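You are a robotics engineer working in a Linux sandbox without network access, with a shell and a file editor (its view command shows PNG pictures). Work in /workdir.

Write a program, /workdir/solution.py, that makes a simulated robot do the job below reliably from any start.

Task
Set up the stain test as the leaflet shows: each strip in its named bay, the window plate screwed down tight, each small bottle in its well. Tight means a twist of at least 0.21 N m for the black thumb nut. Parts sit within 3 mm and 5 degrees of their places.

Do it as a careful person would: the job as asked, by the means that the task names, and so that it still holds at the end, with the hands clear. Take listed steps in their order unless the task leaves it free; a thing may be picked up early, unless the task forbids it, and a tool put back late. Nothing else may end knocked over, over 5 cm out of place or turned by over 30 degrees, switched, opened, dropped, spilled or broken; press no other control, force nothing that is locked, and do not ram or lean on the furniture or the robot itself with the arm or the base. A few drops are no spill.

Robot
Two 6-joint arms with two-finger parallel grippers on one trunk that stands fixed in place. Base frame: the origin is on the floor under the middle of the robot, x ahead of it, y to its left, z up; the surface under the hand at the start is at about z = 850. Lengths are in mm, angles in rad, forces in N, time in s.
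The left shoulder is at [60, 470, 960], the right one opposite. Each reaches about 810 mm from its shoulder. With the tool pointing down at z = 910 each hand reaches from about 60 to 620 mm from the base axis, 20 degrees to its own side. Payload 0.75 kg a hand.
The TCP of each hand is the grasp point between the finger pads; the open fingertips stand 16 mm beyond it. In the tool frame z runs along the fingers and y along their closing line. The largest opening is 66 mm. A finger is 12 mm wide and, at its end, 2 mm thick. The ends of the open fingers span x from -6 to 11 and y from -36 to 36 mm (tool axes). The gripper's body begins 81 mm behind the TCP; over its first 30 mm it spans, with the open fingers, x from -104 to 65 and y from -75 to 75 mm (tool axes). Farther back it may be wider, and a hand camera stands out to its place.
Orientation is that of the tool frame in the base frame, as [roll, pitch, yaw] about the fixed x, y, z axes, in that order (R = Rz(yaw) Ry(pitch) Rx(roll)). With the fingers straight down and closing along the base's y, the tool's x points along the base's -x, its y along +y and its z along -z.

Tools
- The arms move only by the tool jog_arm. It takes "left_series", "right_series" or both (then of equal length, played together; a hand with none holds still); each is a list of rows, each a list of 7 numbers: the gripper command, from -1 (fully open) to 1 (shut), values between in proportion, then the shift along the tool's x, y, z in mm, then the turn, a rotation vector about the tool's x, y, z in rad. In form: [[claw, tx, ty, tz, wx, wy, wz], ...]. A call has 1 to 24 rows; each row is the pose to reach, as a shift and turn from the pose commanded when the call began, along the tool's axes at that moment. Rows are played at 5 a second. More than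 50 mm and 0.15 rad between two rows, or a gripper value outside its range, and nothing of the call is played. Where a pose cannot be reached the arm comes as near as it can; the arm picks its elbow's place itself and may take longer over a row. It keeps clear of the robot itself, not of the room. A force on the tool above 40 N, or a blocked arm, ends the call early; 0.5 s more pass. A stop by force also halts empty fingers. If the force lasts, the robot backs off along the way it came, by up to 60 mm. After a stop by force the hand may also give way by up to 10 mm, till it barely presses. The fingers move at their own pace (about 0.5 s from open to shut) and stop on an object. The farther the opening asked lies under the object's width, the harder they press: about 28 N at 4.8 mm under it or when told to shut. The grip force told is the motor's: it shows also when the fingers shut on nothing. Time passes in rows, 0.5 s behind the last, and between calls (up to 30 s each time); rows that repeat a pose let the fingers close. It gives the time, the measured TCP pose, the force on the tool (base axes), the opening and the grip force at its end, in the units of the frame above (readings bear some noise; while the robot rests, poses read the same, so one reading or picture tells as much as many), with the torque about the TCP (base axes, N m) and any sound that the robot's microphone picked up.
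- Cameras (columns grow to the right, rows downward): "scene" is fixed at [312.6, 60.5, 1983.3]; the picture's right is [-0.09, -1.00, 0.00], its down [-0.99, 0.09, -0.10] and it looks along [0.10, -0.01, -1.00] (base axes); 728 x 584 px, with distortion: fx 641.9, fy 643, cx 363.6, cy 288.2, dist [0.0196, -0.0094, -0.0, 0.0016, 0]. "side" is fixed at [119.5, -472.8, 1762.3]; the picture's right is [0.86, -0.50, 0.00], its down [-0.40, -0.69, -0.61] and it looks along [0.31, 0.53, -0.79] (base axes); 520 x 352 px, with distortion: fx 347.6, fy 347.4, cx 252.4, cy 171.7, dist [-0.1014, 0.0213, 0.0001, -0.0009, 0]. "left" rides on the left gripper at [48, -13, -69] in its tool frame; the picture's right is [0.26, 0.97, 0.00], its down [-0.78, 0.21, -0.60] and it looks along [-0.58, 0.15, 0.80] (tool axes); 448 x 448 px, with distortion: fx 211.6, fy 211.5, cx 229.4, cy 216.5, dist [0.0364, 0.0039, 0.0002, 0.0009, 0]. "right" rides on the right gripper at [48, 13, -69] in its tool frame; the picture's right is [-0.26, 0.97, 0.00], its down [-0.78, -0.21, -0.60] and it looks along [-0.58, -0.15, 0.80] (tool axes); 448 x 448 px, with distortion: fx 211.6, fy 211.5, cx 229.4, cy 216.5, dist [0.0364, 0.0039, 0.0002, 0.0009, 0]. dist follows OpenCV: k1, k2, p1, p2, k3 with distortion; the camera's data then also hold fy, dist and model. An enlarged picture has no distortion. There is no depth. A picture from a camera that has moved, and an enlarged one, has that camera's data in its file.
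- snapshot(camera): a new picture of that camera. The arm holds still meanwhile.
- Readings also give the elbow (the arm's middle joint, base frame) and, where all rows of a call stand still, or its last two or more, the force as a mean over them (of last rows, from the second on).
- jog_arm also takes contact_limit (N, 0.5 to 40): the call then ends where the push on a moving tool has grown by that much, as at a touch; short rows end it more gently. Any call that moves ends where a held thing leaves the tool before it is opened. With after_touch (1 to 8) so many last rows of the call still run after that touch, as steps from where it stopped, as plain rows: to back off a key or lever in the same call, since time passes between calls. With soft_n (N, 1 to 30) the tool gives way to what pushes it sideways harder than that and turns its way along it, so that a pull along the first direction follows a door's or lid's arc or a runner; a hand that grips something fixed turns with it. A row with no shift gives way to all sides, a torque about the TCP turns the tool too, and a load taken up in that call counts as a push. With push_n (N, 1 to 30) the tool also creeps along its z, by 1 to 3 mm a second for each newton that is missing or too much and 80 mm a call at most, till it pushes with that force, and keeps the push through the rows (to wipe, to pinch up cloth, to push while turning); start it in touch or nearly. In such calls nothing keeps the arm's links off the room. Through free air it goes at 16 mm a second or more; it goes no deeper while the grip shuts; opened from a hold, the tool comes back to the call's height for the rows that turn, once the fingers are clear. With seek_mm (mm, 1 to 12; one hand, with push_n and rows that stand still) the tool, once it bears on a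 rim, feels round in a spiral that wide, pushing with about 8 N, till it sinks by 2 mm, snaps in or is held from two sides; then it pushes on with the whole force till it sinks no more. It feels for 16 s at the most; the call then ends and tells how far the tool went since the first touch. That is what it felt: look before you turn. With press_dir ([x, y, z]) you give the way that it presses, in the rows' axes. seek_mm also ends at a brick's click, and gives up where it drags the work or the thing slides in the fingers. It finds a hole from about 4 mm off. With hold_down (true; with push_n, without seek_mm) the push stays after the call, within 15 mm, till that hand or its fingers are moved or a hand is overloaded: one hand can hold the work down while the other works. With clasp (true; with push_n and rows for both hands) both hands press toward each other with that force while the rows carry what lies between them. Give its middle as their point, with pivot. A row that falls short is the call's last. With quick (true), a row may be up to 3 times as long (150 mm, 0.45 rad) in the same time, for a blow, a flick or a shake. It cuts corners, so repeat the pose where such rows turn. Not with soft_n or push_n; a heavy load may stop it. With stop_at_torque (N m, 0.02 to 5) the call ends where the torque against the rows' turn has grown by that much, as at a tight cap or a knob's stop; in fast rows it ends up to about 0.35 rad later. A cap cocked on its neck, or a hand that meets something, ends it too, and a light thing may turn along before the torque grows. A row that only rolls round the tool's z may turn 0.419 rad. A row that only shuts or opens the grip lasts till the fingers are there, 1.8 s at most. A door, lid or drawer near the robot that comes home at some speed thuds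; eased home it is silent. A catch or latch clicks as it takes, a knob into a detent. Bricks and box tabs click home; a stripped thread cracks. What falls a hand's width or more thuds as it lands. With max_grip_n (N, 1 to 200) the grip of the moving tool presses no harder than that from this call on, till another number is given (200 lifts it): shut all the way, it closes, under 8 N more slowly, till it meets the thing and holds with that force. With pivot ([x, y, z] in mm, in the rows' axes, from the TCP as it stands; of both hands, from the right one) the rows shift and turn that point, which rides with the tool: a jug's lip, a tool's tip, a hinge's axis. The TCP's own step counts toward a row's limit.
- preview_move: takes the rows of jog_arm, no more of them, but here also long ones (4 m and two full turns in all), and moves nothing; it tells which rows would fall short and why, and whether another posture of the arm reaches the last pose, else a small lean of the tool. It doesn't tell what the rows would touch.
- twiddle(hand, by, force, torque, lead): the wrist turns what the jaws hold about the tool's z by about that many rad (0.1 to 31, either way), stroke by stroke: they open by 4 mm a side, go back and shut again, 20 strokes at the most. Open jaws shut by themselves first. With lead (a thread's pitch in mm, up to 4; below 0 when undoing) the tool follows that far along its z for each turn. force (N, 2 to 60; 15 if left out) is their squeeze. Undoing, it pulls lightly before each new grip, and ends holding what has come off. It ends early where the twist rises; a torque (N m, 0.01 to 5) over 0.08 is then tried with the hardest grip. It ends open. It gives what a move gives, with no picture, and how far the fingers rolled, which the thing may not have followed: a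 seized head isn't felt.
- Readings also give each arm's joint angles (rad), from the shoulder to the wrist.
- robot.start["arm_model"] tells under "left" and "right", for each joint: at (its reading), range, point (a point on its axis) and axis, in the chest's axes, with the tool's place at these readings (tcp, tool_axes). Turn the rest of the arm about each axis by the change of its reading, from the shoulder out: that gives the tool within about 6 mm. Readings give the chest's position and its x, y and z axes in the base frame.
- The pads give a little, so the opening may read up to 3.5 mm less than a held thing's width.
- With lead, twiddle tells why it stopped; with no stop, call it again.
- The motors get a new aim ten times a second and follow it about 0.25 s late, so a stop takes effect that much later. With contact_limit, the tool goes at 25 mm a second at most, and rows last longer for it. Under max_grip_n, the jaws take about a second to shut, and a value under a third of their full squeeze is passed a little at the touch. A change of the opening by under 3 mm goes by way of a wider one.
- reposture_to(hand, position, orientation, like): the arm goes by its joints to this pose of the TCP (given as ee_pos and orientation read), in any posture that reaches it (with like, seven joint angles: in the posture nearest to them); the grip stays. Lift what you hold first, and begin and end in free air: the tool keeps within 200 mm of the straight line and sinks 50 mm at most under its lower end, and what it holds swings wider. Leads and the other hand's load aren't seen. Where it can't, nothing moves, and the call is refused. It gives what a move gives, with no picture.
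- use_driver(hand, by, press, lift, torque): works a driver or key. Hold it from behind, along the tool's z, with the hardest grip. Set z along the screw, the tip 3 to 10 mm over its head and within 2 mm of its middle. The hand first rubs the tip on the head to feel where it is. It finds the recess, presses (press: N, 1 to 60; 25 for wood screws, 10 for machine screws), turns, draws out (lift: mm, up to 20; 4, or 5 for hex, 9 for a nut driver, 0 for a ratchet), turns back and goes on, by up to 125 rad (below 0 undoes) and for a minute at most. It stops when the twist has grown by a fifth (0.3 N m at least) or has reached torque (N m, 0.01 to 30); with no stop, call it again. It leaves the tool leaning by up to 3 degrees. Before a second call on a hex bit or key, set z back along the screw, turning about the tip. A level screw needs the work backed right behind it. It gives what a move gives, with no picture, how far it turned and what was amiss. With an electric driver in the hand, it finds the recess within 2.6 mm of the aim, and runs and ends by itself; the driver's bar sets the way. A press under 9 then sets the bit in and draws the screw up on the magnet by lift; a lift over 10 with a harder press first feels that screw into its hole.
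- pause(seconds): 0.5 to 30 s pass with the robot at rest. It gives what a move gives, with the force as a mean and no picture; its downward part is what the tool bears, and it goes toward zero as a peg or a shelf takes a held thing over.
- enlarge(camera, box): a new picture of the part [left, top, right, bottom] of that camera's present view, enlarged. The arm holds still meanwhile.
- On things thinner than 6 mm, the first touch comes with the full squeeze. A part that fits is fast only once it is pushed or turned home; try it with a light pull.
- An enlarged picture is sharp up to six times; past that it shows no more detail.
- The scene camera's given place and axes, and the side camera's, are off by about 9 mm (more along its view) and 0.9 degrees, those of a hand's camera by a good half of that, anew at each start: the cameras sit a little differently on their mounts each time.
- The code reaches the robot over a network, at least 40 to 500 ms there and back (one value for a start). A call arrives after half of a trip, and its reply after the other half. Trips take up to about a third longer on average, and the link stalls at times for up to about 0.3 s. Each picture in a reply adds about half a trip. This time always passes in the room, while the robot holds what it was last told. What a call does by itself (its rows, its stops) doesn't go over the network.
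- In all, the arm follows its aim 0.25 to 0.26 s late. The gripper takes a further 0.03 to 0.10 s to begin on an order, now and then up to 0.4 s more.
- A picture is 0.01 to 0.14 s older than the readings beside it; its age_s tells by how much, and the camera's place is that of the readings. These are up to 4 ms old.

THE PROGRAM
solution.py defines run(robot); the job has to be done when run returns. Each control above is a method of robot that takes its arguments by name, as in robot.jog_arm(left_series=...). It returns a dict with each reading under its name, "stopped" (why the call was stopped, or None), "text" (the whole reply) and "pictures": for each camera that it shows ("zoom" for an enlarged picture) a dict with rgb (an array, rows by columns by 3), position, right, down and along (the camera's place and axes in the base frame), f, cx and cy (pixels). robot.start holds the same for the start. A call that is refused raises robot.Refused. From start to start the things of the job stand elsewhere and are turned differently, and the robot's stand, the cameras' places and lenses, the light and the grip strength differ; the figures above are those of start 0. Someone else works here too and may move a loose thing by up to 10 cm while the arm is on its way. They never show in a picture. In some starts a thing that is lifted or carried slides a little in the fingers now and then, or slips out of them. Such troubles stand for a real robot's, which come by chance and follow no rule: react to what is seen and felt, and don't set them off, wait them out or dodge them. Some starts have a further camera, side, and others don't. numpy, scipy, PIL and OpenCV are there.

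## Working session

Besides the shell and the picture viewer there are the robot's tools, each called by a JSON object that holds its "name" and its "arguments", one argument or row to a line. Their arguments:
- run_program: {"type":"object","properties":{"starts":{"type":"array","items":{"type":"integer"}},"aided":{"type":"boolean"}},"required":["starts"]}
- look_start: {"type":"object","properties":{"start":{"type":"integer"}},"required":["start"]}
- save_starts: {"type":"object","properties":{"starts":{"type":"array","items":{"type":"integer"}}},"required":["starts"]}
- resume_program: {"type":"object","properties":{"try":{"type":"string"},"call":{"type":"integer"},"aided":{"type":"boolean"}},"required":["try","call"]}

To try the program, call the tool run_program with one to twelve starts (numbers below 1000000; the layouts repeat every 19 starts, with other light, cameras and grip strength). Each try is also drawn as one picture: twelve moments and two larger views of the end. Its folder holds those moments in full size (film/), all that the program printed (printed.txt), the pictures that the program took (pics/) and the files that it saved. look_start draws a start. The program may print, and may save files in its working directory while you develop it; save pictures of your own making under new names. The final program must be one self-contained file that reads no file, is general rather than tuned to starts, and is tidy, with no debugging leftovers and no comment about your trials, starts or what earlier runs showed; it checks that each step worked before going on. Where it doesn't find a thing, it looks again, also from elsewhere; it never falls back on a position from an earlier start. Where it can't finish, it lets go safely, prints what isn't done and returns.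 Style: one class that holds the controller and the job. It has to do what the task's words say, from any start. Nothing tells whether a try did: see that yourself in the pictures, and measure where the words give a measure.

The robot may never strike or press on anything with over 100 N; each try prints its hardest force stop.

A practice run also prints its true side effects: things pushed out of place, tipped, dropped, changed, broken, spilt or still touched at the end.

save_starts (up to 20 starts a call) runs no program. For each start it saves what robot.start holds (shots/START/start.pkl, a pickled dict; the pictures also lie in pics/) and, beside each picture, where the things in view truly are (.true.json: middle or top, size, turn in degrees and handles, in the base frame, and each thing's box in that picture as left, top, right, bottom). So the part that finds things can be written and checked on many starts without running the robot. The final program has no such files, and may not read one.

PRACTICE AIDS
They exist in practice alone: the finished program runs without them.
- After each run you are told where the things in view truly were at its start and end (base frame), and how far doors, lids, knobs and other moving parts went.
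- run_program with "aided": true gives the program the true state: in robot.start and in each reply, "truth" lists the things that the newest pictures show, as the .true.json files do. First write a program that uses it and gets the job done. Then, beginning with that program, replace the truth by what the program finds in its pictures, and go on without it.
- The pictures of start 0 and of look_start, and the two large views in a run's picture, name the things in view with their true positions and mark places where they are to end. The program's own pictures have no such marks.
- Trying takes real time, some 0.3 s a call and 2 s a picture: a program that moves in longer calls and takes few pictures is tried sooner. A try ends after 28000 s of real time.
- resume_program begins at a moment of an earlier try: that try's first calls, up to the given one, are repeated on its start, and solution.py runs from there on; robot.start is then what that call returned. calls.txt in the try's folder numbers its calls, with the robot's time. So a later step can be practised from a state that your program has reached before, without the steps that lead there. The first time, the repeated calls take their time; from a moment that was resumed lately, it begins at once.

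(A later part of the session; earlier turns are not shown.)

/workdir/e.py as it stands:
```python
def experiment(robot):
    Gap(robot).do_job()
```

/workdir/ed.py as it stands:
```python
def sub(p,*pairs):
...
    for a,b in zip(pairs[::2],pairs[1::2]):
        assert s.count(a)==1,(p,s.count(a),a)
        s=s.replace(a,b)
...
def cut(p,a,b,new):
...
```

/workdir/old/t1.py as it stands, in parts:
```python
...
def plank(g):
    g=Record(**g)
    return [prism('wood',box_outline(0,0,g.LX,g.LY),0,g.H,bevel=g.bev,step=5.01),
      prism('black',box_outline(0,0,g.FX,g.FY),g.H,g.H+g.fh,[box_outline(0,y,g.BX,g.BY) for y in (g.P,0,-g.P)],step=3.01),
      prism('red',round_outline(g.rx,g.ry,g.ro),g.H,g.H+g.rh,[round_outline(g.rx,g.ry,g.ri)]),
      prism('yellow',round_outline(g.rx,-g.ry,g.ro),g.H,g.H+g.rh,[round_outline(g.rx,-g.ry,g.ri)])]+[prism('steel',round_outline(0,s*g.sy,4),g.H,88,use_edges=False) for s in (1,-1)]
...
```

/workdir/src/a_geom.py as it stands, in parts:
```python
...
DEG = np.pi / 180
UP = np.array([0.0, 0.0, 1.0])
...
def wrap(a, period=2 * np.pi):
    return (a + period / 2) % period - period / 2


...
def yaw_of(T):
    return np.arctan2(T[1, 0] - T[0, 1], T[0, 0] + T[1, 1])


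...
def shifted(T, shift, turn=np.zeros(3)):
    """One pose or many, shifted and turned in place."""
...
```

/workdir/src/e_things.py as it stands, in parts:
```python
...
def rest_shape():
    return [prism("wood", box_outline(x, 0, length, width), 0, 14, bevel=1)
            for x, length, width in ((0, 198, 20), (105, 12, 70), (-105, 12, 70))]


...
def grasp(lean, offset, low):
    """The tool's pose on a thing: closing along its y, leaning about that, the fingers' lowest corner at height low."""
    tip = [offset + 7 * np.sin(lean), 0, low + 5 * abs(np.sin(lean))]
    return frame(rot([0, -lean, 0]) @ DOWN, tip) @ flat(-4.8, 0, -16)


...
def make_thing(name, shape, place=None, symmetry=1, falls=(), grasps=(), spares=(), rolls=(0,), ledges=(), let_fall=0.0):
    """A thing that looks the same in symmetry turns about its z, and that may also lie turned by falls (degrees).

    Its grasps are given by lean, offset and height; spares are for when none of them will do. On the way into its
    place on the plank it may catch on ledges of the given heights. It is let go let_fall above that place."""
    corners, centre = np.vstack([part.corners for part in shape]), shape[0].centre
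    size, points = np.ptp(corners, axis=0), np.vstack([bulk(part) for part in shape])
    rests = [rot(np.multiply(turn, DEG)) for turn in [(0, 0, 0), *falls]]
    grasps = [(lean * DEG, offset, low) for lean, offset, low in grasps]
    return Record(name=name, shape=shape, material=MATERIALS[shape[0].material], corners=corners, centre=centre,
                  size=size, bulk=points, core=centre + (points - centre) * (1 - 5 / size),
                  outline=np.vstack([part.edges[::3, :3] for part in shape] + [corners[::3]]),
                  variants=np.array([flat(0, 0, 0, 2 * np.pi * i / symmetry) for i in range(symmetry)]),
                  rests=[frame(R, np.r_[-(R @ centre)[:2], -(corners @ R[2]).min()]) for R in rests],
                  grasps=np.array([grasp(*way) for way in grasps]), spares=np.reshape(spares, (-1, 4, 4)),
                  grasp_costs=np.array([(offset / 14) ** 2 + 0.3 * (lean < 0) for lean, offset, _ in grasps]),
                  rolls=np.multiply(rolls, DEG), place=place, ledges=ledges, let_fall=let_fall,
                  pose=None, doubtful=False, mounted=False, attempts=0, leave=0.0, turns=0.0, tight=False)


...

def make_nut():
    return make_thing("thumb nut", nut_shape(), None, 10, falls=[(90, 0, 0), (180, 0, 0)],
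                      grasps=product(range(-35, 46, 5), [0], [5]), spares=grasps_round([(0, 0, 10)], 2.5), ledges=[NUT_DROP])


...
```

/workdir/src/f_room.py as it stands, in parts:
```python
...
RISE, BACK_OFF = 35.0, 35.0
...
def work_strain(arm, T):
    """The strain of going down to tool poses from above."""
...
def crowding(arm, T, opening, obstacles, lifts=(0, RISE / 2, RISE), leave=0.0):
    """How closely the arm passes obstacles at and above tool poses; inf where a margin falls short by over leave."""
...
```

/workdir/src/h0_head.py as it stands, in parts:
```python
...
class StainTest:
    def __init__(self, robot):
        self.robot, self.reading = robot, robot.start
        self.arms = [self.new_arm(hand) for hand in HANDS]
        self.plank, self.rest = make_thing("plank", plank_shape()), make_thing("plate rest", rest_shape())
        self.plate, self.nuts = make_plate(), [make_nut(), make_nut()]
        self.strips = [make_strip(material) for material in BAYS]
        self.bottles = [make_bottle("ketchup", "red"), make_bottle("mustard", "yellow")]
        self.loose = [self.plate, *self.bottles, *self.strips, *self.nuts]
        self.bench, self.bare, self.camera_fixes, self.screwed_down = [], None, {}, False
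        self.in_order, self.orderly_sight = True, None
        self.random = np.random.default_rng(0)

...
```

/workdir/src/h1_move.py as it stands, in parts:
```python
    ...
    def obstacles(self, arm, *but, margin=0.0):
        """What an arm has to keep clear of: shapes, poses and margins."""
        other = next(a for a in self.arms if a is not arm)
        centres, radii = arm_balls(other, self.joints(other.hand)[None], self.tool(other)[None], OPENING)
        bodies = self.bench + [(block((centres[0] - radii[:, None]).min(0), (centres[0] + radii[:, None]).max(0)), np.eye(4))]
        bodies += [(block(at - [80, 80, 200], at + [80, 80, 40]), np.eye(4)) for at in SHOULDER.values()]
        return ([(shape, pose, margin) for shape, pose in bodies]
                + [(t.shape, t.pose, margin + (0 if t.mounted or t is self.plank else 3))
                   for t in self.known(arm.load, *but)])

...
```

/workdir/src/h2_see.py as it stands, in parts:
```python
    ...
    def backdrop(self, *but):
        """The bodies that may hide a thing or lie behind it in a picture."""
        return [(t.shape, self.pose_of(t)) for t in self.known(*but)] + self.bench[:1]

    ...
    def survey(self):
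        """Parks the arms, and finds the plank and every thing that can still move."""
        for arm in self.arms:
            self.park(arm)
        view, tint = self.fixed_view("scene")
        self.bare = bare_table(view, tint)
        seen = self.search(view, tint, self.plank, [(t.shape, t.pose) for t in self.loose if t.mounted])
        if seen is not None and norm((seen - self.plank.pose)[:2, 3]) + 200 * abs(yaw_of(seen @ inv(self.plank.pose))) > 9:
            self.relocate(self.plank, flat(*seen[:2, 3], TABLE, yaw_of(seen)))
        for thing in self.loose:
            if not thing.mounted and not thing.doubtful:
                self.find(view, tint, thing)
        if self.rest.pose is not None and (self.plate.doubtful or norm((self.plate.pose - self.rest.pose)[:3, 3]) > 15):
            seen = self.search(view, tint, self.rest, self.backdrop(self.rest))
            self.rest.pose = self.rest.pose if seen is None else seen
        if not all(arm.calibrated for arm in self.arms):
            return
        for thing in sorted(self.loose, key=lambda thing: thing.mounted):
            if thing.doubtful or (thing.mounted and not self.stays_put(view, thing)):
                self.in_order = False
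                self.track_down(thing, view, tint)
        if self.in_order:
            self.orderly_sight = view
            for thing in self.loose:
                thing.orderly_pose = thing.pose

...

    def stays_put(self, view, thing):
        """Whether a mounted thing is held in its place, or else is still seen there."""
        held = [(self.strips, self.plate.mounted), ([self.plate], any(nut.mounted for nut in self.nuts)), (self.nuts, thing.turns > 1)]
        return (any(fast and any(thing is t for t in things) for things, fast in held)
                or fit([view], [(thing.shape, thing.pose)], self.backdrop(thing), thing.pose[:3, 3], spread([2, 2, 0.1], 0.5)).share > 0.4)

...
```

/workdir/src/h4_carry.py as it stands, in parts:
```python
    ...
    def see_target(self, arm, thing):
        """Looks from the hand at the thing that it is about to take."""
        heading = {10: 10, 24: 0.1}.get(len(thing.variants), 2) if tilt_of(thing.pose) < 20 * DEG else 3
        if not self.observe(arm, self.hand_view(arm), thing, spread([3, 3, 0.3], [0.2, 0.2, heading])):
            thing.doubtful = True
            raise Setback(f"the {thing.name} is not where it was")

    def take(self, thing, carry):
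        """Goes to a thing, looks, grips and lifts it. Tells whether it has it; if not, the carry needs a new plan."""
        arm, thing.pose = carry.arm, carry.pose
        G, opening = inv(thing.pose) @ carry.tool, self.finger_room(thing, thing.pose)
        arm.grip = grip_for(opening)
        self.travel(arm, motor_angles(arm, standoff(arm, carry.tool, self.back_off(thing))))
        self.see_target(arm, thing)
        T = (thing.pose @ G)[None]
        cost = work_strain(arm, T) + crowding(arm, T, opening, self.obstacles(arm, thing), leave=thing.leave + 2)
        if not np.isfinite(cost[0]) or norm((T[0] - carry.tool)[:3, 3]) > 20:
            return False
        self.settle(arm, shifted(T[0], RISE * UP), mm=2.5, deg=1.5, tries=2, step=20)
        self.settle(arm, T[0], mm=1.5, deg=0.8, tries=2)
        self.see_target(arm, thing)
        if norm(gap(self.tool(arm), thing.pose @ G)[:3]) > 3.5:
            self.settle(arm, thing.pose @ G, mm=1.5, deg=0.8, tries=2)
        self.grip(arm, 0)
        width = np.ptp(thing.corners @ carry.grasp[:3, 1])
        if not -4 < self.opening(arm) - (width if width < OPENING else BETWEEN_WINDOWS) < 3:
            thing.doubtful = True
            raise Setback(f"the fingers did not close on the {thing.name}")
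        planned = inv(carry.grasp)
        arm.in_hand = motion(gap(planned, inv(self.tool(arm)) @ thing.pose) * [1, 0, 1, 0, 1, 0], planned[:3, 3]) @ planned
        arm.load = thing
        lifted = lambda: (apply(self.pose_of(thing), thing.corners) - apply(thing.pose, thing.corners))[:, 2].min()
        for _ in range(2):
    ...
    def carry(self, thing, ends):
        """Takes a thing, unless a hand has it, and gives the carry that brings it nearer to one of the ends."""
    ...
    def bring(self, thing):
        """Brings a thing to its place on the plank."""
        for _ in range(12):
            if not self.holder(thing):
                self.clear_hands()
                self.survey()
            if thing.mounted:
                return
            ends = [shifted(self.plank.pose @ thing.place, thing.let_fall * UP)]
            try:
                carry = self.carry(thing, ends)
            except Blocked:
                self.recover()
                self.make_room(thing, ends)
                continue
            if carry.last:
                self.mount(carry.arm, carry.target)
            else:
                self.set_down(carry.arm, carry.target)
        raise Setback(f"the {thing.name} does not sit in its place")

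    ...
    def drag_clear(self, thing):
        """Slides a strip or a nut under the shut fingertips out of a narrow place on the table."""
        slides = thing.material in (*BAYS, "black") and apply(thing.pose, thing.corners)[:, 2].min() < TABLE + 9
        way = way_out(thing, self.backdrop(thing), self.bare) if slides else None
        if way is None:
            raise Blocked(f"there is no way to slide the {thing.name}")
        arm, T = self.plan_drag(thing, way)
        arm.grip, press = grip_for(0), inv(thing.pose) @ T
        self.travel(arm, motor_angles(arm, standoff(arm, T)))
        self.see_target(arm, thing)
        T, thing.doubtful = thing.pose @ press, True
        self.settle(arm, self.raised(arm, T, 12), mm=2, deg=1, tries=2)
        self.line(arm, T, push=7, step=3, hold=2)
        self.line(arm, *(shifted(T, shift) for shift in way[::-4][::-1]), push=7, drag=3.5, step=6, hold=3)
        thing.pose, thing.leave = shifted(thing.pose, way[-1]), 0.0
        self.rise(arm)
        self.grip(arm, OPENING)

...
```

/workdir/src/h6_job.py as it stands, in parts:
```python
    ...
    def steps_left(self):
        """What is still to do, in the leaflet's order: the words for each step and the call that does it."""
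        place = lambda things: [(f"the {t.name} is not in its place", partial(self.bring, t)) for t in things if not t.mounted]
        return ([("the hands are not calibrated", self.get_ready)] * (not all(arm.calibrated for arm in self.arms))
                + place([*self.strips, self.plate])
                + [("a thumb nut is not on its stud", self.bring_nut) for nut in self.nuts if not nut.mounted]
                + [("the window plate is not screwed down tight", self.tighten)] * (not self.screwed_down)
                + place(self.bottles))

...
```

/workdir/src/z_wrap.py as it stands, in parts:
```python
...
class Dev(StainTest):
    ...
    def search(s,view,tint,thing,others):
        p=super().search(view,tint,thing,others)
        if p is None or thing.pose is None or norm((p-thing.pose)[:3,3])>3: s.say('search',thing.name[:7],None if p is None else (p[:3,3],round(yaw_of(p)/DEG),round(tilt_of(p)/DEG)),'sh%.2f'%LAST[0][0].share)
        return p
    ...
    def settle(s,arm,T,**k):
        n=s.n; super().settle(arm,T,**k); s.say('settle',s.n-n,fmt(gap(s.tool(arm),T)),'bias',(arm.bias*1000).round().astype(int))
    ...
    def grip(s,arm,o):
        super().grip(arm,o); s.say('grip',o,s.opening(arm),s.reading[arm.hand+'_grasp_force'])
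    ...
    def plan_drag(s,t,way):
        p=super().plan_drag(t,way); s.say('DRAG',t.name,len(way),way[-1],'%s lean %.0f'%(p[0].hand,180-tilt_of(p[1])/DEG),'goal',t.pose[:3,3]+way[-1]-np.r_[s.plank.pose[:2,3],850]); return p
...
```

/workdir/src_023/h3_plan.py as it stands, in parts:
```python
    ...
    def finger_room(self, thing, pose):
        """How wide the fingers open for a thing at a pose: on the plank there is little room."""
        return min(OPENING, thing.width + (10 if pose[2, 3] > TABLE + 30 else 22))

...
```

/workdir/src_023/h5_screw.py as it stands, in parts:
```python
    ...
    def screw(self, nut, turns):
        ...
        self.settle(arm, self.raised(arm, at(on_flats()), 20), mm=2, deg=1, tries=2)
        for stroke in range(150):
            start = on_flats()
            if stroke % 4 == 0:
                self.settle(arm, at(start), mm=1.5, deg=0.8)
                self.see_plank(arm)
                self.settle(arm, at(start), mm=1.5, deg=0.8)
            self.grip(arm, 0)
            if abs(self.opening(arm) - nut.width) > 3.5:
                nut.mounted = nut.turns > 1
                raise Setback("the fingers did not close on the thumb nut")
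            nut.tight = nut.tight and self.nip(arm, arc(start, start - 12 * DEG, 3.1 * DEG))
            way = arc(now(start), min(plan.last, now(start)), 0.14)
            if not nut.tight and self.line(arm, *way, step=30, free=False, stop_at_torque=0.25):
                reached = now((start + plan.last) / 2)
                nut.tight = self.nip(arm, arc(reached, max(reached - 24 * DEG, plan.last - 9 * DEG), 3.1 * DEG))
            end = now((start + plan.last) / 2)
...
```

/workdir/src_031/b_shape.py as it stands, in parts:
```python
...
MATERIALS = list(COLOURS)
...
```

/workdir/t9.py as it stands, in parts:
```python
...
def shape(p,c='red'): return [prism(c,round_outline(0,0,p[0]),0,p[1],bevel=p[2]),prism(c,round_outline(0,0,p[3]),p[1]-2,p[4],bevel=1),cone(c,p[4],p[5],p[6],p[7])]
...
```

```bash
cd /workdir; . ./env.sh; cp -r src src_034; grep -n 'size\[1\]' src/*.py | cut -c1-170; cat ed.py; grep -n "def wrap" -A4 src/a_geom.py; cat src/g_survey.py
```

```text
src/e_things.py:141:            yield frame(rot([y * height / thing.size[1], x * height / thing.size[0], 0]), height / 2 * UP)
src/g_survey.py:66:    yaws = np.linspace(0, np.pi, 1 + int(abs(size[0] - size[1]) / 30) * 4 + 12 * (abs(size[0] - size[1]) > 10), False)
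src/h3_plan.py:5:        cells = TABLE_GRID[::7, ::7][self.bare[::7, ::7] > thing.size[1] / 2 + 8]
src/h3_plan.py:31:        return min(OPENING, thing.size[1] + (10 if apply(pose, thing.corners)[:, 2].min() > TABLE + 30 else 22))
src/h5_screw.py:58:            if abs(self.opening(arm) - nut.size[1]) > 3.5:
def sub(p,*pairs):
    s=open('src/'+p.replace('.py','')+'.py').read()
    for a,b in zip(pairs[::2],pairs[1::2]):
        assert s.count(a)==1,(p,s.count(a),a)
        s=s.replace(a,b)
    open('src/'+p.replace('.py','')+'.py','w').write(s)
def cut(p,a,b,new):
    s=open('src/'+p.replace('.py','')+'.py').read(); i=s.index(a); j=s.index(b,i) if b else len(s); open('src/'+p.replace('.py','')+'.py','w').write(s[:i]+new+s[j:])
48:def wrap(a, period=2 * np.pi):
49-    return (a + period / 2) % period - period / 2
50-
51-
52-def unit(v):

# ---------------------------------------------------------------- finding things by their colour

# Against the table: log red over green, log blue over green and log green, then the tolerances of hue and of light.
TINTS = dict(plastic=(0.3, -0.32, 0.1, 0.13, 0.45), pine=(0.45, -0.64, 0.25, 0.14, 0.4),
             composite=(0.63, -0.68, -0.3, 0.14, 0.35), metal=(0.29, -0.29, 0.05, 0.17, 0.8),
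             black=(0.28, -0.25, -1.05, 0.2, 0.55), red=(1.35, -0.48, -0.9, 0.55, 0.8),
             yellow=(0.5, -1.6, 0.05, 0.65, 0.8), wood=(0.48, -0.62, 0.35, 0.2, 0.6), paper=(0.25, -0.22, 0.9, 0.16, 0.5))
CELL = 3.0
TABLE_GRID = np.mgrid[170:860:CELL, -720:720:CELL].transpose(1, 2, 0)

GRID_VIEW = Record(pose=frame([[0, 1, 0], [1, 0, 0], [0, 0, -1]], [*TABLE_GRID[0, 0], 1e6]), f=1e6 / CELL,
                   centre=np.zeros(2), rgb=TABLE_GRID)


def table_grid(z):
    return np.dstack([TABLE_GRID, np.full(TABLE_GRID.shape[:2], z)])


def tints(view):
    """The colour of each pixel against that of the table near by."""
    light = np.log(view.smooth + 6)
    blueness = light[..., 2] - light[..., 0]
    table = ((blueness > np.percentile(blueness, 95) - 0.22) & (view.smooth[..., 2] > 50)).astype(np.float32)
    near = lambda image: cv2.blur(cv2.blur(image, (61, 61)), (61, 61))
    overall = 0.01 * np.median(light[table > 0], 0)
    d = light - (near(light * table[..., None]) + overall) / (near(table)[..., None] + 0.01)
    return np.dstack([d[..., 0] - d[..., 1], d[..., 2] - d[..., 1], d[..., 1]]).astype(np.float32)


def marks_of(tint, material):
    """How much each pixel looks like a material, from 0 to 1."""
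    *middle, hue, light = TINTS[material]
    return (1 / (1 + (((tint - middle) / [hue, hue, light]) ** 2).sum(-1) ** 3)).astype(np.float32)


def covered(view, bodies):
    """The pixels that bodies take up."""
    mask = np.zeros(view.rgb.shape[:2], np.uint8)
    for shape, pose in bodies:
        for part in shape:
            pixels, depth = project(view, apply(pose, part.corners))
            if depth.min() > 10:
                cv2.fillConvexPoly(mask, cv2.convexHull(pixels.round().astype(np.int32)), 1)
    return mask > 0


def coverage(view, marks, thing, pose):
    """How well a thing at a pose covers the marks in a view and leaves none beside it, up to 1."""
    inside = covered(view, [(thing.shape, pose)])
    beside = (cv2.dilate(inside.astype(np.uint8), np.ones((11, 11))) > 0) & ~inside
    return marks[inside].mean() - marks[beside].mean() / 2 if inside.any() else 0.0


def marks_at(view, marks, points):
    pixels, depth = project(view, points)
    return sample(marks, pixels) * (in_view(view, pixels) & (depth > 0))


def footprints(view, marks, size, heights, table, count=4):
    """Where on the table an upright box of that size, reaching over heights, best covers the marks and leaves none beside it.

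    Gives score, x, y and yaw for the best few places."""
    plan, reach = np.min([marks_at(view, marks, table_grid(z)) for z in heights], 0), int((norm(size) / 2 + 15) / CELL)
    cells = CELL * np.mgrid[-reach:reach + 1, -reach:reach + 1].transpose(1, 2, 0)
    yaws = np.linspace(0, np.pi, 1 + int(abs(size[0] - size[1]) / 30) * 4 + 12 * (abs(size[0] - size[1]) > 10), False)
    scores = []
    for yaw in yaws:
        beyond = (np.abs(cells @ rot_z(yaw)[:2, :2]) - np.divide(size, 2)).max(-1)
        inside, beside = beyond < -1.5, (beyond > 3) & (beyond < 14)
        kernel = (inside / inside.sum() - beside / beside.sum()).astype(np.float32)
        scores.append(cv2.filter2D(plan, -1, kernel, borderType=cv2.BORDER_CONSTANT))
    best, yaw = np.max(scores, 0) * table, yaws[np.argmax(scores, 0)]
    peaks = np.argwhere((best == ndimage.maximum_filter(best, int(min(size) / CELL))) & (best > 0.2))
    return sorted(((best[i, j], *TABLE_GRID[i, j], yaw[i, j]) for i, j in peaks), reverse=True)[:count]


def looks_bare(tint):
    return tint[..., 1] - tint[..., 0] > -0.3


def bare_table(view, tint):
    """For each cell of the table's grid, how far the table is bare round it."""
    bare = looks_bare(tint).astype(np.float32)
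    return CELL * ndimage.distance_transform_edt(np.pad(marks_at(view, bare, table_grid(TABLE)) > 0.5, 1))[1:-1, 1:-1]


def table_top(bare):
    """The cells of the grid that lie on the table, bare or not."""
    top = np.zeros(bare.shape, np.uint8)
    cv2.fillConvexPoly(top, cv2.convexHull(np.argwhere(bare > 15)[:, ::-1].astype(np.int32)), 1)
    return ndimage.binary_dilation(top, iterations=5)


def way_out(thing, bodies, bare):
    """The shifts, step by step, by which a thing slides past bodies to where the table is free round it, or None."""
    own, taken = covered(GRID_VIEW, [(thing.shape, thing.pose)]), covered(GRID_VIEW, bodies)
    taken |= ~table_top(bare) | ((bare == 0) & ~ndimage.binary_dilation(own | taken, iterations=9))
    room, cells = CELL * ndimage.distance_transform_edt(~taken), np.argwhere(own)
    way, box = [cells.min(0)], own[ndimage.find_objects(own.astype(int))[0]].astype(np.float32)
    overlap = lambda image: cv2.filter2D(image.astype(np.float32), -1, box, anchor=(0, 0), borderType=cv2.BORDER_REPLICATE)
    toll, clash = overlap(np.clip(1 - room / 9, 0, 1) ** 2) / 10, overlap(taken)
    toll[clash > clash[tuple(way[0])] + box.sum() / 5] = np.inf
    cost, steps = np.where(overlap(room < 21) < 0.5, 0, np.inf), np.hypot(*np.mgrid[-1:2, -1:2])
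    for _ in range(110):
        cost = np.minimum(cost, ndimage.grey_erosion(cost, structure=-steps) + toll)
    while 0 < cost[tuple(way[-1])] < np.inf:
        round_about = np.pad(cost, 1, constant_values=np.inf)[way[-1][0]:, way[-1][1]:][:3, :3]
        way.append(way[-1] + np.unravel_index((round_about + np.where(steps, steps, np.inf)).argmin(), (3, 3)) - 1)
    return np.c_[CELL * (np.array(way) - way[0]), np.zeros(len(way))] if len(way) > 1 else None


def leaflet_offset(view, tint, plank_pose):
    """How far to the plank's left the middle of the leaflet stands."""
    x, y = np.mgrid[115:175:4, -600:601:4]
    paper = marks_at(view, marks_of(tint, "paper"), apply(plank_pose, np.dstack([x, y, (x - 105) * 1.35]))).mean(0)
    return y[0, np.convolve(np.minimum(paper, 0.4), np.r_[-np.ones(8), np.ones(105), -np.ones(8)], "same").argmax()]
```

```bash
cd /workdir; . ./env.sh; cat > p1.py <<'EOF'
from ed import *
sub('e_things',
'''    return Record(name=name, shape=shape, material=MATERIALS[shape[0].material], corners=corners, centre=centre,
                  size=size, bulk=points,''',
'''    return Record(name=name, shape=shape, material=MATERIALS[shape[0].material], corners=corners, centre=centre,
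                  size=size, width=np.ptp(shape[0].corners[:, 1]), bulk=points,''',
'''def make_nut():''',
'''def make_rest():
    rest = make_thing("plate rest", rest_shape(), None, 2, grasps=product(range(-35, 51, 5), range(-28, 29, 14), [4]))
    rest.mounted = True
    return rest


def make_nut():''')
sub('h0_head','''make_thing("plate rest", rest_shape())''','make_rest()')
sub('h3_plan','thing.size[1] + (10 if','thing.width + (10 if')
sub('h5_screw','nut.size[1]','nut.width')
sub('h1_move','''margin + (0 if t.mounted or t is self.plank else 3))''','''margin + 3 * (t is self.rest or not (t.mounted or t is self.plank)))''')
sub('h2_see',
'''        if self.rest.pose is not None and (self.plate.doubtful or norm((self.plate.pose - self.rest.pose)[:3, 3]) > 15):
            seen = self.search(view, tint, self.rest, self.backdrop(self.rest))
            self.rest.pose = self.rest.pose if seen is None else seen
''','''        if self.rest.pose is not None and (self.plate.doubtful or norm((self.plate.pose - self.rest.pose)[:3, 3]) > 15):
            self.find_rest(view, tint)
''',
'''    def stays_put(self''',
'''    def note_rest(self):
        """Notes where the plate rest belongs, before the hands first come near enough to shift it."""
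        if self.rest.place is None and self.rest.pose is not None:
            self.rest.place = inv(self.plank.pose) @ self.rest.pose

    def find_rest(self, view, tint):
        """Finds the plate rest once the plate is off it, and notes whether it is still about where it belongs."""
        if (seen := self.search(view, tint, self.rest, self.backdrop(self.rest))) is not None:
            self.rest.pose = seen
        if self.rest.place is not None:
            off = inv(self.plank.pose @ self.rest.place) @ self.rest.pose
            self.rest.mounted = norm(off[:2, 3]) < 33 and abs(wrap(yaw_of(off), np.pi)) < 20 * DEG

    def stays_put(self''')
cut('h4_carry','''        self.see_target(arm, thing)
        T = (thing.pose @ G)[None]''','''        self.grip(arm, 0)
        width''','''        for lift, trims in ((RISE, 2), (0, 0)):
            self.see_target(arm, thing)
            T = (thing.pose @ G)[None]
            cost = work_strain(arm, T) + crowding(arm, T, opening, self.obstacles(arm, thing), leave=thing.leave + 2)
            if not np.isfinite(cost[0]) or norm((T[0] - carry.tool)[:3, 3]) > 20:
                return False
            self.settle(arm, shifted(T[0], lift * UP), mm=2.5, deg=1.5, tries=trims, step=20 if lift else 10)
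        self.see_target(arm, thing)
        self.settle(arm, thing.pose @ G, mm=1.5, deg=0.8, tries=2)
        if thing is self.plate:
            self.note_rest()
''')
sub('h4_carry','np.ptp(thing.corners @ carry.grasp[:3, 1])','np.ptp(thing.shape[0].corners @ carry.grasp[:3, 1])',
'''        """Brings a thing to its place on the plank."""''','''        """Brings a thing to its place on the plank, or the plate rest back to where it stood."""''',
'''            if carry.last:
                self.mount''','''            if carry.last and thing is not self.rest:
                self.mount''',
'''        arm, T = self.plan_drag(thing, way)
''','''        self.note_rest()
        arm, T = self.plan_drag(thing, way)
''')
sub('h6_job','+ place(self.bottles))','+ place([*self.bottles, self.rest]))')
EOF
python p1.py; echo 'def experiment(robot):
    Dev(robot).do_job()' > e.py; sh mk.sh; python lint.py | tail -3; grep -n "def take" -A36 src/h4_carry.py
```

```text
unused globals []
undefined attrs set() unused set()
2061 lines; long: [(198, 130), (295, 123), (350, 121), (364, 123), (584, 121), (621, 123), (644, 121), (654, 129), (687, 125), (739, 121), (742, 124), (808, 123), (869, 122), (922, 126), (962, 123), (1179, 126), (1188, 122), (1208, 122), (1302, 121), (1305, 122), (1340, 121), (1386, 124), (1403, 123), (1443, 135), (1445, 139), (1459, 121), (1476, 123), (1514, 124), (1517, 121), (1529, 124), (1536, 124), (1613, 128), (1660, 123), (1778, 121), (1965, 122), (1973, 121), (2017, 127), (2037, 122)]
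14:    def take(self, thing, carry):
15-        """Goes to a thing, looks, grips and lifts it. Tells whether it has it; if not, the carry needs a new plan."""
16-        arm, thing.pose = carry.arm, carry.pose
17-        G, opening = inv(thing.pose) @ carry.tool, self.finger_room(thing, thing.pose)
18-        arm.grip = grip_for(opening)
19-        self.travel(arm, motor_angles(arm, standoff(arm, carry.tool, self.back_off(thing))))
20-        for lift, trims in ((RISE, 2), (0, 0)):
21-            self.see_target(arm, thing)
22-            T = (thing.pose @ G)[None]
23-            cost = work_strain(arm, T) + crowding(arm, T, opening, self.obstacles(arm, thing), leave=thing.leave + 2)
24-            if not np.isfinite(cost[0]) or norm((T[0] - carry.tool)[:3, 3]) > 20:
25-                return False
26-            self.settle(arm, shifted(T[0], lift * UP), mm=2.5, deg=1.5, tries=trims, step=20 if lift else 10)
27-        self.see_target(arm, thing)
28-        self.settle(arm, thing.pose @ G, mm=1.5, deg=0.8, tries=2)
29-        if thing is self.plate:
30-            self.note_rest()
31-        self.grip(arm, 0)
32-        width = np.ptp(thing.shape[0].corners @ carry.grasp[:3, 1])
33-        if not -4 < self.opening(arm) - (width if width < OPENING else BETWEEN_WINDOWS) < 3:
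34-            thing.doubtful = True
35-            raise Setback(f"the fingers did not close on the {thing.name}")
36-        planned = inv(carry.grasp)
37-        arm.in_hand = motion(gap(planned, inv(self.tool(arm)) @ thing.pose) * [1, 0, 1, 0, 1, 0], planned[:3, 3]) @ planned
38-        arm.load = thing
39-        lifted = lambda: (apply(self.pose_of(thing), thing.corners) - apply(thing.pose, thing.corners))[:, 2].min()
40-        for _ in range(2):
41-            if lifted() < RISE - 5:
42-                self.rise(arm, RISE + 10 - max(0, lifted()))
43-                self.see_load(arm, self.hand_view(arm))
44-        return True
45-
46-    def release(self, arm):
47-        """Lets go of the load and lifts the hand off it."""
48-        thing = arm.load
49-        self.send(arm, [forward(arm.hand, self.joints(arm.hand) + arm.bias)])
50-        thing.pose, arm.load, self.in_order = self.pose_of(thing), None, True
```

{"name": "run_program", "arguments": {
  "starts": [209,210,211,212,213,214,215,216,217,218,219,225],
  "aided": true
}}

```text
start 209: the program ran to its end; ended at 1171 s after 735 calls; force stops 0; side effects: none; picture: runs/035_start209/film.png
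truly, at the start (base frame, mm): plastic test strip middle [580.0, 422.0, 862.0], turned -124.0 degrees; pine test strip middle [407.0, 451.0, 862.0], turned -84.0 degrees; composite test strip middle [389.0, 341.0, 862.0], turned 129.0 degrees; window plate middle [342.0, 65.0, 868.0], turned -83.0 degrees; small ketchup bottle middle [468.0, -279.0, 920.0], turned -46.0 degrees; small mustard bottle middle [354.0, -303.0, 920.0], turned -33.0 degrees; black thumb nut middle [388.0, -165.0, 859.0], turned 173.0 degrees; black thumb nut middle [632.0, -309.0, 859.0], turned -60.0 degrees; plate rest middle [342.0, 65.0, 857.0], turned -83.0 degrees; stain test plank middle [510.0, 40.0, 894.0], turned -90.0 degrees; stain test leaflet middle [711.0, 94.0, 983.0], turned -92.0 degrees
truly, at the end (base frame, mm): plastic test strip middle [513.0, 115.0, 903.0], turned -91.0 degrees; pine test strip middle [512.0, 40.0, 903.0], turned 90.0 degrees; composite test strip middle [511.0, -35.0, 903.0], turned -90.0 degrees; window plate middle [512.0, 40.0, 920.0], turned -91.0 degrees; small ketchup bottle middle [534.0, 224.0, 961.0], turned 14.0 degrees; small mustard bottle middle [529.0, -145.0, 961.0], turned -34.0 degrees; black thumb nut middle [510.0, -85.0, 933.0], turned 130.0 degrees; black thumb nut middle [513.0, 165.0, 933.0], turned -120.0 degrees; plate rest middle [341.0, 66.0, 857.0], turned -83.0 degrees

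start 210: the program ran to its end; ended at 1649 s after 840 calls; force stops 0; side effects: none; picture: runs/035_start210/film.png
truly, at the start (base frame, mm): plastic test strip middle [591.0, 269.0, 862.0], turned 103.0 degrees; pine test strip middle [382.0, 322.0, 862.0], turned 23.0 degrees; composite test strip middle [356.0, 190.0, 862.0], turned 138.0 degrees; window plate middle [366.0, -35.0, 868.0], turned -84.0 degrees; small ketchup bottle middle [437.0, -326.0, 920.0], turned 19.0 degrees; small mustard bottle middle [559.0, -532.0, 920.0], turned 138.0 degrees; black thumb nut middle [371.0, -226.0, 859.0], turned -166.0 degrees; black thumb nut middle [452.0, -429.0, 859.0], turned 100.0 degrees; plate rest middle [366.0, -35.0, 857.0], turned -84.0 degrees; stain test plank middle [510.0, -60.0, 894.0], turned -90.0 degrees; stain test leaflet middle [714.0, -75.0, 983.0], turned -87.0 degrees
truly, at the end (base frame, mm): plastic test strip middle [508.0, 17.0, 903.0], turned 90.0 degrees; pine test strip middle [509.0, -57.0, 903.0], turned -90.0 degrees; composite test strip middle [509.0, -133.0, 903.0], turned 90.0 degrees; window plate middle [509.0, -57.0, 920.0], turned -90.0 degrees; small ketchup bottle middle [527.0, 127.0, 961.0], turned 81.0 degrees; small mustard bottle middle [530.0, -243.0, 961.0], turned 169.0 degrees; black thumb nut middle [509.0, -183.0, 933.0], turned 147.0 degrees; black thumb nut middle [508.0, 67.0, 933.0], turned 4.0 degrees

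start 211: the program ran to its end; ended at 1513 s after 827 calls; force stops 0; side effects: none; picture: runs/035_start211/film.png
truly, at the start (base frame, mm): plastic test strip middle [627.0, 327.0, 862.0], turned -40.0 degrees; pine test strip middle [503.0, 278.0, 862.0], turned -13.0 degrees; composite test strip middle [354.0, 318.0, 862.0], turned 20.0 degrees; window plate middle [372.0, -89.0, 868.0], turned -92.0 degrees; small ketchup bottle middle [627.0, -380.0, 920.0], turned -147.0 degrees; small mustard bottle middle [542.0, -344.0, 920.0], turned -22.0 degrees; black thumb nut middle [432.0, -482.0, 859.0], turned -115.0 degrees; black thumb nut middle [525.0, -424.0, 859.0], turned 159.0 degrees; plate rest middle [372.0, -89.0, 857.0], turned -92.0 degrees; stain test plank middle [510.0, -60.0, 894.0], turned -90.0 degrees; stain test leaflet middle [704.0, 14.0, 983.0], turned -93.0 degrees
truly, at the end (base frame, mm): plastic test strip middle [511.0, 16.0, 903.0], turned -89.0 degrees; pine test strip middle [514.0, -58.0, 903.0], turned -89.0 degrees; composite test strip middle [516.0, -133.0, 903.0], turned -89.0 degrees; window plate middle [514.0, -59.0, 920.0], turned -89.0 degrees; small ketchup bottle middle [530.0, 127.0, 961.0], turned -71.0 degrees; small mustard bottle middle [537.0, -243.0, 961.0], turned -4.0 degrees; black thumb nut middle [511.0, 67.0, 933.0], turned -89.0 degrees; black thumb nut middle [516.0, -183.0, 933.0], turned 11.0 degrees; plate rest middle [373.0, -90.0, 857.0], turned -92.0 degrees

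start 212: the program ran to its end; ended at 1178 s after 715 calls; force stops 0; side effects: none; picture: runs/035_start212/film.png
truly, at the start (base frame, mm): plastic test strip middle [514.0, 343.0, 862.0], turned -136.0 degrees; pine test strip middle [375.0, 372.0, 862.0], turned -85.0 degrees; composite test strip middle [332.0, 256.0, 862.0], turned 8.0 degrees; window plate middle [355.0, 25.0, 868.0], turned -95.0 degrees; small ketchup bottle middle [398.0, -330.0, 920.0], turned -179.0 degrees; small mustard bottle middle [402.0, -419.0, 920.0], turned 85.0 degrees; black thumb nut middle [323.0, -316.0, 859.0], turned -103.0 degrees; black thumb nut middle [535.0, -265.0, 859.0], turned -50.0 degrees; plate rest middle [355.0, 25.0, 857.0], turned -95.0 degrees; stain test plank middle [510.0, 40.0, 894.0], turned -90.0 degrees; stain test leaflet middle [709.0, 122.0, 983.0], turned -89.0 degrees
truly, at the end (base frame, mm): plastic test strip middle [509.0, 115.0, 903.0], turned -90.0 degrees; pine test strip middle [508.0, 41.0, 903.0], turned 90.0 degrees; composite test strip middle [508.0, -34.0, 903.0], turned -90.0 degrees; window plate middle [508.0, 41.0, 920.0], turned -90.0 degrees; small ketchup bottle middle [528.0, 225.0, 961.0], turned -131.0 degrees; small mustard bottle middle [527.0, -145.0, 961.0], turned 100.0 degrees; black thumb nut middle [508.0, 165.0, 933.0], turned 102.0 degrees; black thumb nut middle [508.0, -85.0, 933.0], turned -79.0 degrees

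start 213: the program ran to its end; ended at 1159 s after 654 calls; force stops 0; side effects: none; picture: runs/035_start213/film.png
truly, at the start (base frame, mm): plastic test strip middle [595.0, 280.0, 862.0], turned 165.0 degrees; pine test strip middle [486.0, 255.0, 862.0], turned -116.0 degrees; composite test strip middle [319.0, 263.0, 862.0], turned -138.0 degrees; window plate middle [311.0, 5.0, 868.0], turned -82.0 degrees; small ketchup bottle middle [398.0, -323.0, 920.0], turned -173.0 degrees; small mustard bottle middle [535.0, -491.0, 920.0], turned -139.0 degrees; black thumb nut middle [319.0, -309.0, 859.0], turned -124.0 degrees; black thumb nut middle [293.0, -459.0, 859.0], turned 134.0 degrees; plate rest middle [311.0, 5.0, 857.0], turned -82.0 degrees; stain test plank middle [460.0, -60.0, 894.0], turned -90.0 degrees; stain test leaflet middle [665.0, -111.0, 983.0], turned -94.0 degrees
truly, at the end (base frame, mm): plastic test strip middle [455.0, 16.0, 903.0], turned 92.0 degrees; pine test strip middle [457.0, -59.0, 903.0], turned 91.0 degrees; composite test strip middle [458.0, -134.0, 903.0], turned 91.0 degrees; window plate middle [457.0, -59.0, 920.0], turned -89.0 degrees; small ketchup bottle middle [472.0, 126.0, 961.0], turned -96.0 degrees; small mustard bottle middle [480.0, -244.0, 961.0], turned -107.0 degrees; black thumb nut middle [459.0, -184.0, 933.0], turned 36.0 degrees; black thumb nut middle [454.0, 66.0, 933.0], turned -105.0 degrees; plate rest middle [310.0, 5.0, 857.0], turned -82.0 degrees

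start 214: the program ran to its end; ended at 1170 s after 672 calls; force stops 0; side effects: none; picture: runs/035_start214/film.png
truly, at the start (base frame, mm): plastic test strip middle [515.0, 270.0, 862.0], turned 121.0 degrees; pine test strip middle [388.0, 274.0, 862.0], turned 14.0 degrees; composite test strip middle [665.0, 281.0, 862.0], turned -50.0 degrees; window plate middle [294.0, -126.0, 868.0], turned -84.0 degrees; small ketchup bottle middle [352.0, -428.0, 920.0], turned 116.0 degrees; small mustard bottle middle [505.0, -372.0, 920.0], turned -67.0 degrees; black thumb nut middle [627.0, -490.0, 859.0], turned -94.0 degrees; black thumb nut middle [282.0, -382.0, 859.0], turned -9.0 degrees; plate rest middle [294.0, -126.0, 857.0], turned -84.0 degrees; stain test plank middle [460.0, -60.0, 894.0], turned -90.0 degrees; stain test leaflet middle [657.0, -39.0, 983.0], turned -93.0 degrees
truly, at the end (base frame, mm): plastic test strip middle [455.0, 15.0, 903.0], turned 90.0 degrees; pine test strip middle [456.0, -59.0, 903.0], turned -89.0 degrees; composite test strip middle [457.0, -134.0, 903.0], turned 91.0 degrees; window plate middle [456.0, -59.0, 920.0], turned -89.0 degrees; small ketchup bottle middle [475.0, 126.0, 961.0], turned -167.0 degrees; small mustard bottle middle [477.0, -245.0, 961.0], turned -50.0 degrees; black thumb nut middle [455.0, 66.0, 933.0], turned 117.0 degrees; black thumb nut middle [458.0, -184.0, 933.0], turned -105.0 degrees; plate rest middle [295.0, -126.0, 857.0], turned -84.0 degrees

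start 215: the program ran to its end; ended at 1382 s after 685 calls; force stops 0; side effects: none; picture: runs/035_start215/film.png
truly, at the start (base frame, mm): plastic test strip middle [591.0, 345.0, 862.0], turned -48.0 degrees; pine test strip middle [397.0, 354.0, 862.0], turned -55.0 degrees; composite test strip middle [335.0, 209.0, 862.0], turned 11.0 degrees; window plate middle [300.0, -127.0, 868.0], turned -85.0 degrees; small ketchup bottle middle [458.0, -433.0, 920.0], turned 2.0 degrees; small mustard bottle middle [338.0, -553.0, 920.0], turned 128.0 degrees; black thumb nut middle [316.0, -478.0, 859.0], turned 33.0 degrees; black thumb nut middle [547.0, -385.0, 859.0], turned -53.0 degrees; plate rest middle [300.0, -127.0, 857.0], turned -85.0 degrees; stain test plank middle [460.0, -60.0, 894.0], turned -90.0 degrees; stain test leaflet middle [668.0, -105.0, 983.0], turned -93.0 degrees
truly, at the end (base frame, mm): plastic test strip middle [458.0, 15.0, 903.0], turned -90.0 degrees; pine test strip middle [459.0, -60.0, 903.0], turned 90.0 degrees; composite test strip middle [459.0, -134.0, 903.0], turned -90.0 degrees; window plate middle [458.0, -59.0, 920.0], turned -90.0 degrees; small ketchup bottle middle [477.0, 126.0, 961.0], turned 77.0 degrees; small mustard bottle middle [478.0, -246.0, 961.0], turned 173.0 degrees; black thumb nut middle [458.0, 65.0, 933.0], turned 84.0 degrees; black thumb nut middle [459.0, -185.0, 933.0], turned -77.0 degrees; plate rest middle [300.0, -128.0, 857.0], turned -85.0 degrees

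start 216: the program ran to its end; ended at 1264 s after 725 calls; force stops 0; side effects: none; picture: runs/035_start216/film.png
truly, at the start (base frame, mm): plastic test strip middle [430.0, 440.0, 862.0], turned -40.0 degrees; pine test strip middle [365.0, 304.0, 862.0], turned -12.0 degrees; composite test strip middle [636.0, 418.0, 862.0], turned -34.0 degrees; window plate middle [354.0, 19.0, 868.0], turned -84.0 degrees; small ketchup bottle middle [571.0, -250.0, 920.0], turned -161.0 degrees; small mustard bottle middle [504.0, -402.0, 920.0], turned 26.0 degrees; black thumb nut middle [396.0, -165.0, 859.0], turned -139.0 degrees; black thumb nut middle [435.0, -309.0, 859.0], turned 5.0 degrees; plate rest middle [354.0, 19.0, 857.0], turned -84.0 degrees; stain test plank middle [510.0, 40.0, 894.0], turned -90.0 degrees
truly, at the end (base frame, mm): plastic test strip middle [510.0, 115.0, 903.0], turned -90.0 degrees; pine test strip middle [509.0, 40.0, 903.0], turned 90.0 degrees; composite test strip middle [509.0, -34.0, 903.0], turned 90.0 degrees; window plate middle [509.0, 40.0, 920.0], turned -90.0 degrees; small ketchup bottle middle [530.0, 226.0, 961.0], turned -102.0 degrees; small mustard bottle middle [528.0, -145.0, 961.0], turned 40.0 degrees; black thumb nut middle [509.0, -85.0, 933.0], turned -141.0 degrees; black thumb nut middle [509.0, 165.0, 933.0], turned -41.0 degrees

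start 217: the program ran to its end; ended at 1252 s after 682 calls; force stops 0; side effects: none; picture: runs/035_start217/film.png
truly, at the start (base frame, mm): plastic test strip middle [498.0, 303.0, 862.0], turned -157.0 degrees; pine test strip middle [338.0, 350.0, 862.0], turned -12.0 degrees; composite test strip middle [289.0, 212.0, 862.0], turned 83.0 degrees; window plate middle [304.0, 20.0, 868.0], turned -92.0 degrees; small ketchup bottle middle [478.0, -285.0, 920.0], turned -122.0 degrees; small mustard bottle middle [379.0, -322.0, 920.0], turned 166.0 degrees; black thumb nut middle [331.0, -184.0, 859.0], turned 139.0 degrees; black thumb nut middle [390.0, -415.0, 859.0], turned 140.0 degrees; plate rest middle [304.0, 20.0, 857.0], turned -92.0 degrees; stain test plank middle [460.0, -10.0, 894.0], turned -90.0 degrees; stain test leaflet middle [670.0, 16.0, 983.0], turned -90.0 degrees
truly, at the end (base frame, mm): plastic test strip middle [457.0, 66.0, 903.0], turned -90.0 degrees; pine test strip middle [457.0, -9.0, 903.0], turned -90.0 degrees; composite test strip middle [457.0, -84.0, 903.0], turned -90.0 degrees; window plate middle [457.0, -9.0, 920.0], turned -90.0 degrees; small ketchup bottle middle [477.0, 176.0, 961.0], turned -35.0 degrees; small mustard bottle middle [476.0, -195.0, 961.0], turned 164.0 degrees; black thumb nut middle [456.0, -134.0, 933.0], turned 37.0 degrees; black thumb nut middle [457.0, 116.0, 933.0], turned -97.0 degrees; plate rest middle [302.0, 20.0, 857.0], turned -92.0 degrees

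start 218: the program ran to its end; ended at 1464 s after 888 calls; force stops 0; side effects: none; picture: runs/035_start218/film.png
truly, at the start (base frame, mm): plastic test strip middle [640.0, 206.0, 862.0], turned -87.0 degrees; pine test strip middle [492.0, 272.0, 862.0], turned -39.0 degrees; composite test strip middle [405.0, 95.0, 862.0], turned 72.0 degrees; window plate middle [408.0, -125.0, 868.0], turned -85.0 degrees; small ketchup bottle middle [521.0, -390.0, 920.0], turned 111.0 degrees; small mustard bottle middle [601.0, -495.0, 920.0], turned 79.0 degrees; black thumb nut middle [588.0, -427.0, 859.0], turned 65.0 degrees; black thumb nut middle [385.0, -349.0, 859.0], turned -175.0 degrees; plate rest middle [408.0, -125.0, 857.0], turned -85.0 degrees; stain test plank middle [560.0, -110.0, 894.0], turned -90.0 degrees
truly, at the end (base frame, mm): plastic test strip middle [556.0, -37.0, 903.0], turned 90.0 degrees; pine test strip middle [556.0, -111.0, 903.0], turned 90.0 degrees; composite test strip middle [556.0, -186.0, 903.0], turned -90.0 degrees; window plate middle [556.0, -112.0, 920.0], turned -90.0 degrees; small ketchup bottle middle [575.0, 74.0, 961.0], turned 157.0 degrees; small mustard bottle middle [575.0, -296.0, 961.0], turned 110.0 degrees; black thumb nut middle [556.0, -236.0, 933.0], turned -159.0 degrees; black thumb nut middle [556.0, 14.0, 933.0], turned -112.0 degrees

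start 219: the program ran to its end; ended at 1359 s after 865 calls; force stops 0; side effects: none; picture: runs/035_start219/film.png
truly, at the start (base frame, mm): plastic test strip middle [581.0, 346.0, 862.0], turned -162.0 degrees; pine test strip middle [419.0, 389.0, 862.0], turned 95.0 degrees; composite test strip middle [422.0, 293.0, 862.0], turned -91.0 degrees; window plate middle [367.0, 40.0, 868.0], turned -101.0 degrees; small ketchup bottle middle [610.0, -376.0, 920.0], turned 40.0 degrees; small mustard bottle middle [470.0, -477.0, 920.0], turned 78.0 degrees; black thumb nut middle [361.0, -365.0, 859.0], turned -60.0 degrees; black thumb nut middle [360.0, -260.0, 859.0], turned 52.0 degrees; plate rest middle [367.0, 40.0, 857.0], turned -101.0 degrees; stain test plank middle [510.0, -60.0, 894.0], turned -90.0 degrees; stain test leaflet middle [709.0, -70.0, 983.0], turned -89.0 degrees
truly, at the end (base frame, mm): plastic test strip middle [509.0, 16.0, 903.0], turned 90.0 degrees; pine test strip middle [509.0, -58.0, 903.0], turned -90.0 degrees; composite test strip middle [509.0, -133.0, 903.0], turned 90.0 degrees; window plate middle [509.0, -59.0, 920.0], turned -90.0 degrees; small ketchup bottle middle [530.0, 126.0, 961.0], turned 119.0 degrees; small mustard bottle middle [527.0, -244.0, 961.0], turned 109.0 degrees; black thumb nut middle [509.0, 66.0, 933.0], turned -49.0 degrees; black thumb nut middle [508.0, -184.0, 933.0], turned 38.0 degrees

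start 225: the program ran to its end; ended at 1696 s after 845 calls; force stops 0; side effects: none; picture: runs/035_start225/film.png
truly, at the start (base frame, mm): plastic test strip middle [645.0, 322.0, 862.0], turned -17.0 degrees; pine test strip middle [498.0, 296.0, 862.0], turned 27.0 degrees; composite test strip middle [526.0, 402.0, 862.0], turned -96.0 degrees; window plate middle [350.0, -40.0, 868.0], turned -99.0 degrees; small ketchup bottle middle [397.0, -361.0, 920.0], turned 166.0 degrees; small mustard bottle middle [516.0, -343.0, 920.0], turned -98.0 degrees; black thumb nut middle [577.0, -333.0, 859.0], turned 10.0 degrees; black thumb nut middle [366.0, -296.0, 859.0], turned 24.0 degrees; plate rest middle [350.0, -40.0, 857.0], turned -99.0 degrees; stain test plank middle [510.0, -10.0, 894.0], turned -90.0 degrees
truly, at the end (base frame, mm): plastic test strip middle [507.0, 63.0, 903.0], turned -89.0 degrees; pine test strip middle [507.0, -12.0, 903.0], turned 91.0 degrees; composite test strip middle [508.0, -87.0, 903.0], turned 90.0 degrees; window plate middle [508.0, -12.0, 920.0], turned -90.0 degrees; small ketchup bottle middle [526.0, 172.0, 961.0], turned -119.0 degrees; small mustard bottle middle [527.0, -198.0, 961.0], turned -84.0 degrees; black thumb nut middle [508.0, -137.0, 933.0], turned -90.0 degrees; black thumb nut middle [507.0, 113.0, 933.0], turned -65.0 degrees
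```

```bash
cd /workdir; cp -r src src_035; grep -E 'Trying|Giving|Not done|Traceback|leant|touch|FELL|DRAG|NEIGH|TRACKED|FAIL' runs/035_start*/log.txt | sed -E 's/runs.035_start//; s/.log.txt//; s/ +/ /g' | cut -c1-150; for s in 209 210 211 212 213 214 215 216 217 218 219 225; do echo $s $(grep -E 'NIP' runs/035_start$s/log.txt | awk '{print $4, $NF}' | tr '\n' ';'); done
```

```text
210:#48 t100 load [ 0.2 0.1 0. 0.1 -0.3 0. ] sh0.21 n16 FAIL
211:Trying again: the right arm was stopped: stopped in row 4 (right hand): the held thing left the tool; the commanded pose is now the measured one.
214:#153 t231 load [-0.5 -0.7 -0.7 0. -0. 0. ] sh0.05 n4 FAIL
214:#156 t234 load [-17. -11. 12.6 -2.4 2.7 -0.9] sh0.21 n15 FAIL
215:#155 t290 FELL composite strip [-130.1 111.4 84.6]
215:Trying again: the composite strip has slipped out of the fingers.
215:#171 t324 TRACKED composite strip False TRUE [-115, 173, 12] y3 t0
217:Trying again: the left arm was stopped: stopped in row 3 (left hand): the held thing left the tool; the commanded pose is now the measured one.
219:#182 t277 see window [ 0.2 -0.1 -0.7 -0.1 0. 0. ] sh0.94 n9 FAIL
219:#381 t533 see plank [ 0.1 -0.1 0.2 0.1 -0. -0.1] sh0.69 n8 FAIL
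225:#128 t255 see composi [-0. 0. 0. 0. 0. 0.] sh0.00 n0 FAIL
225:Trying again: the composite strip is not where it was.
225:#140 t283 see plank [0. 0. 0. 0. 0. 0.] sh0.00 n0 FAIL
225:#143 t287 see plank [0. 0. 0. 0. 0. 0.] sh0.00 n0 FAIL
225:#146 t296 TRACKED composite strip False TRUE [62, 469, 12] y-98 t0
209 True 0.54/29.8;True 0.65/29.5;True 0.63/29.7;
210 True 0.41/29.9;True 0.62/29.8;True 0.54/29.6;
211 True 0.56/30.0;False 0.36/29.5;True 0.52/30.2;True 0.51/29.9;
212 True 0.42/30.3;True 0.88/29.8;True 0.58/30.5;
213 True 0.46/29.9;True 0.73/29.7;True 0.66/30.1;
214 True 0.49/29.5;True 0.42/29.6;True 0.65/29.5;
215 True 0.50/30.0;True 0.47/29.6;True 0.71/30.0;
216 True 0.44/29.5;True 0.62/30.1;True 0.57/29.5;
217 False 0.31/29.4;True 0.53/29.5;True 0.60/29.6;True 0.56/29.7;
218 True 0.51/29.5;True 0.67/29.9;True 0.54/29.4;
219 True 0.51/29.6;True 0.52/29.6;True 0.65/29.3;
225 True 0.49/30.0;True 0.61/29.5;True 0.49/29.5;
```

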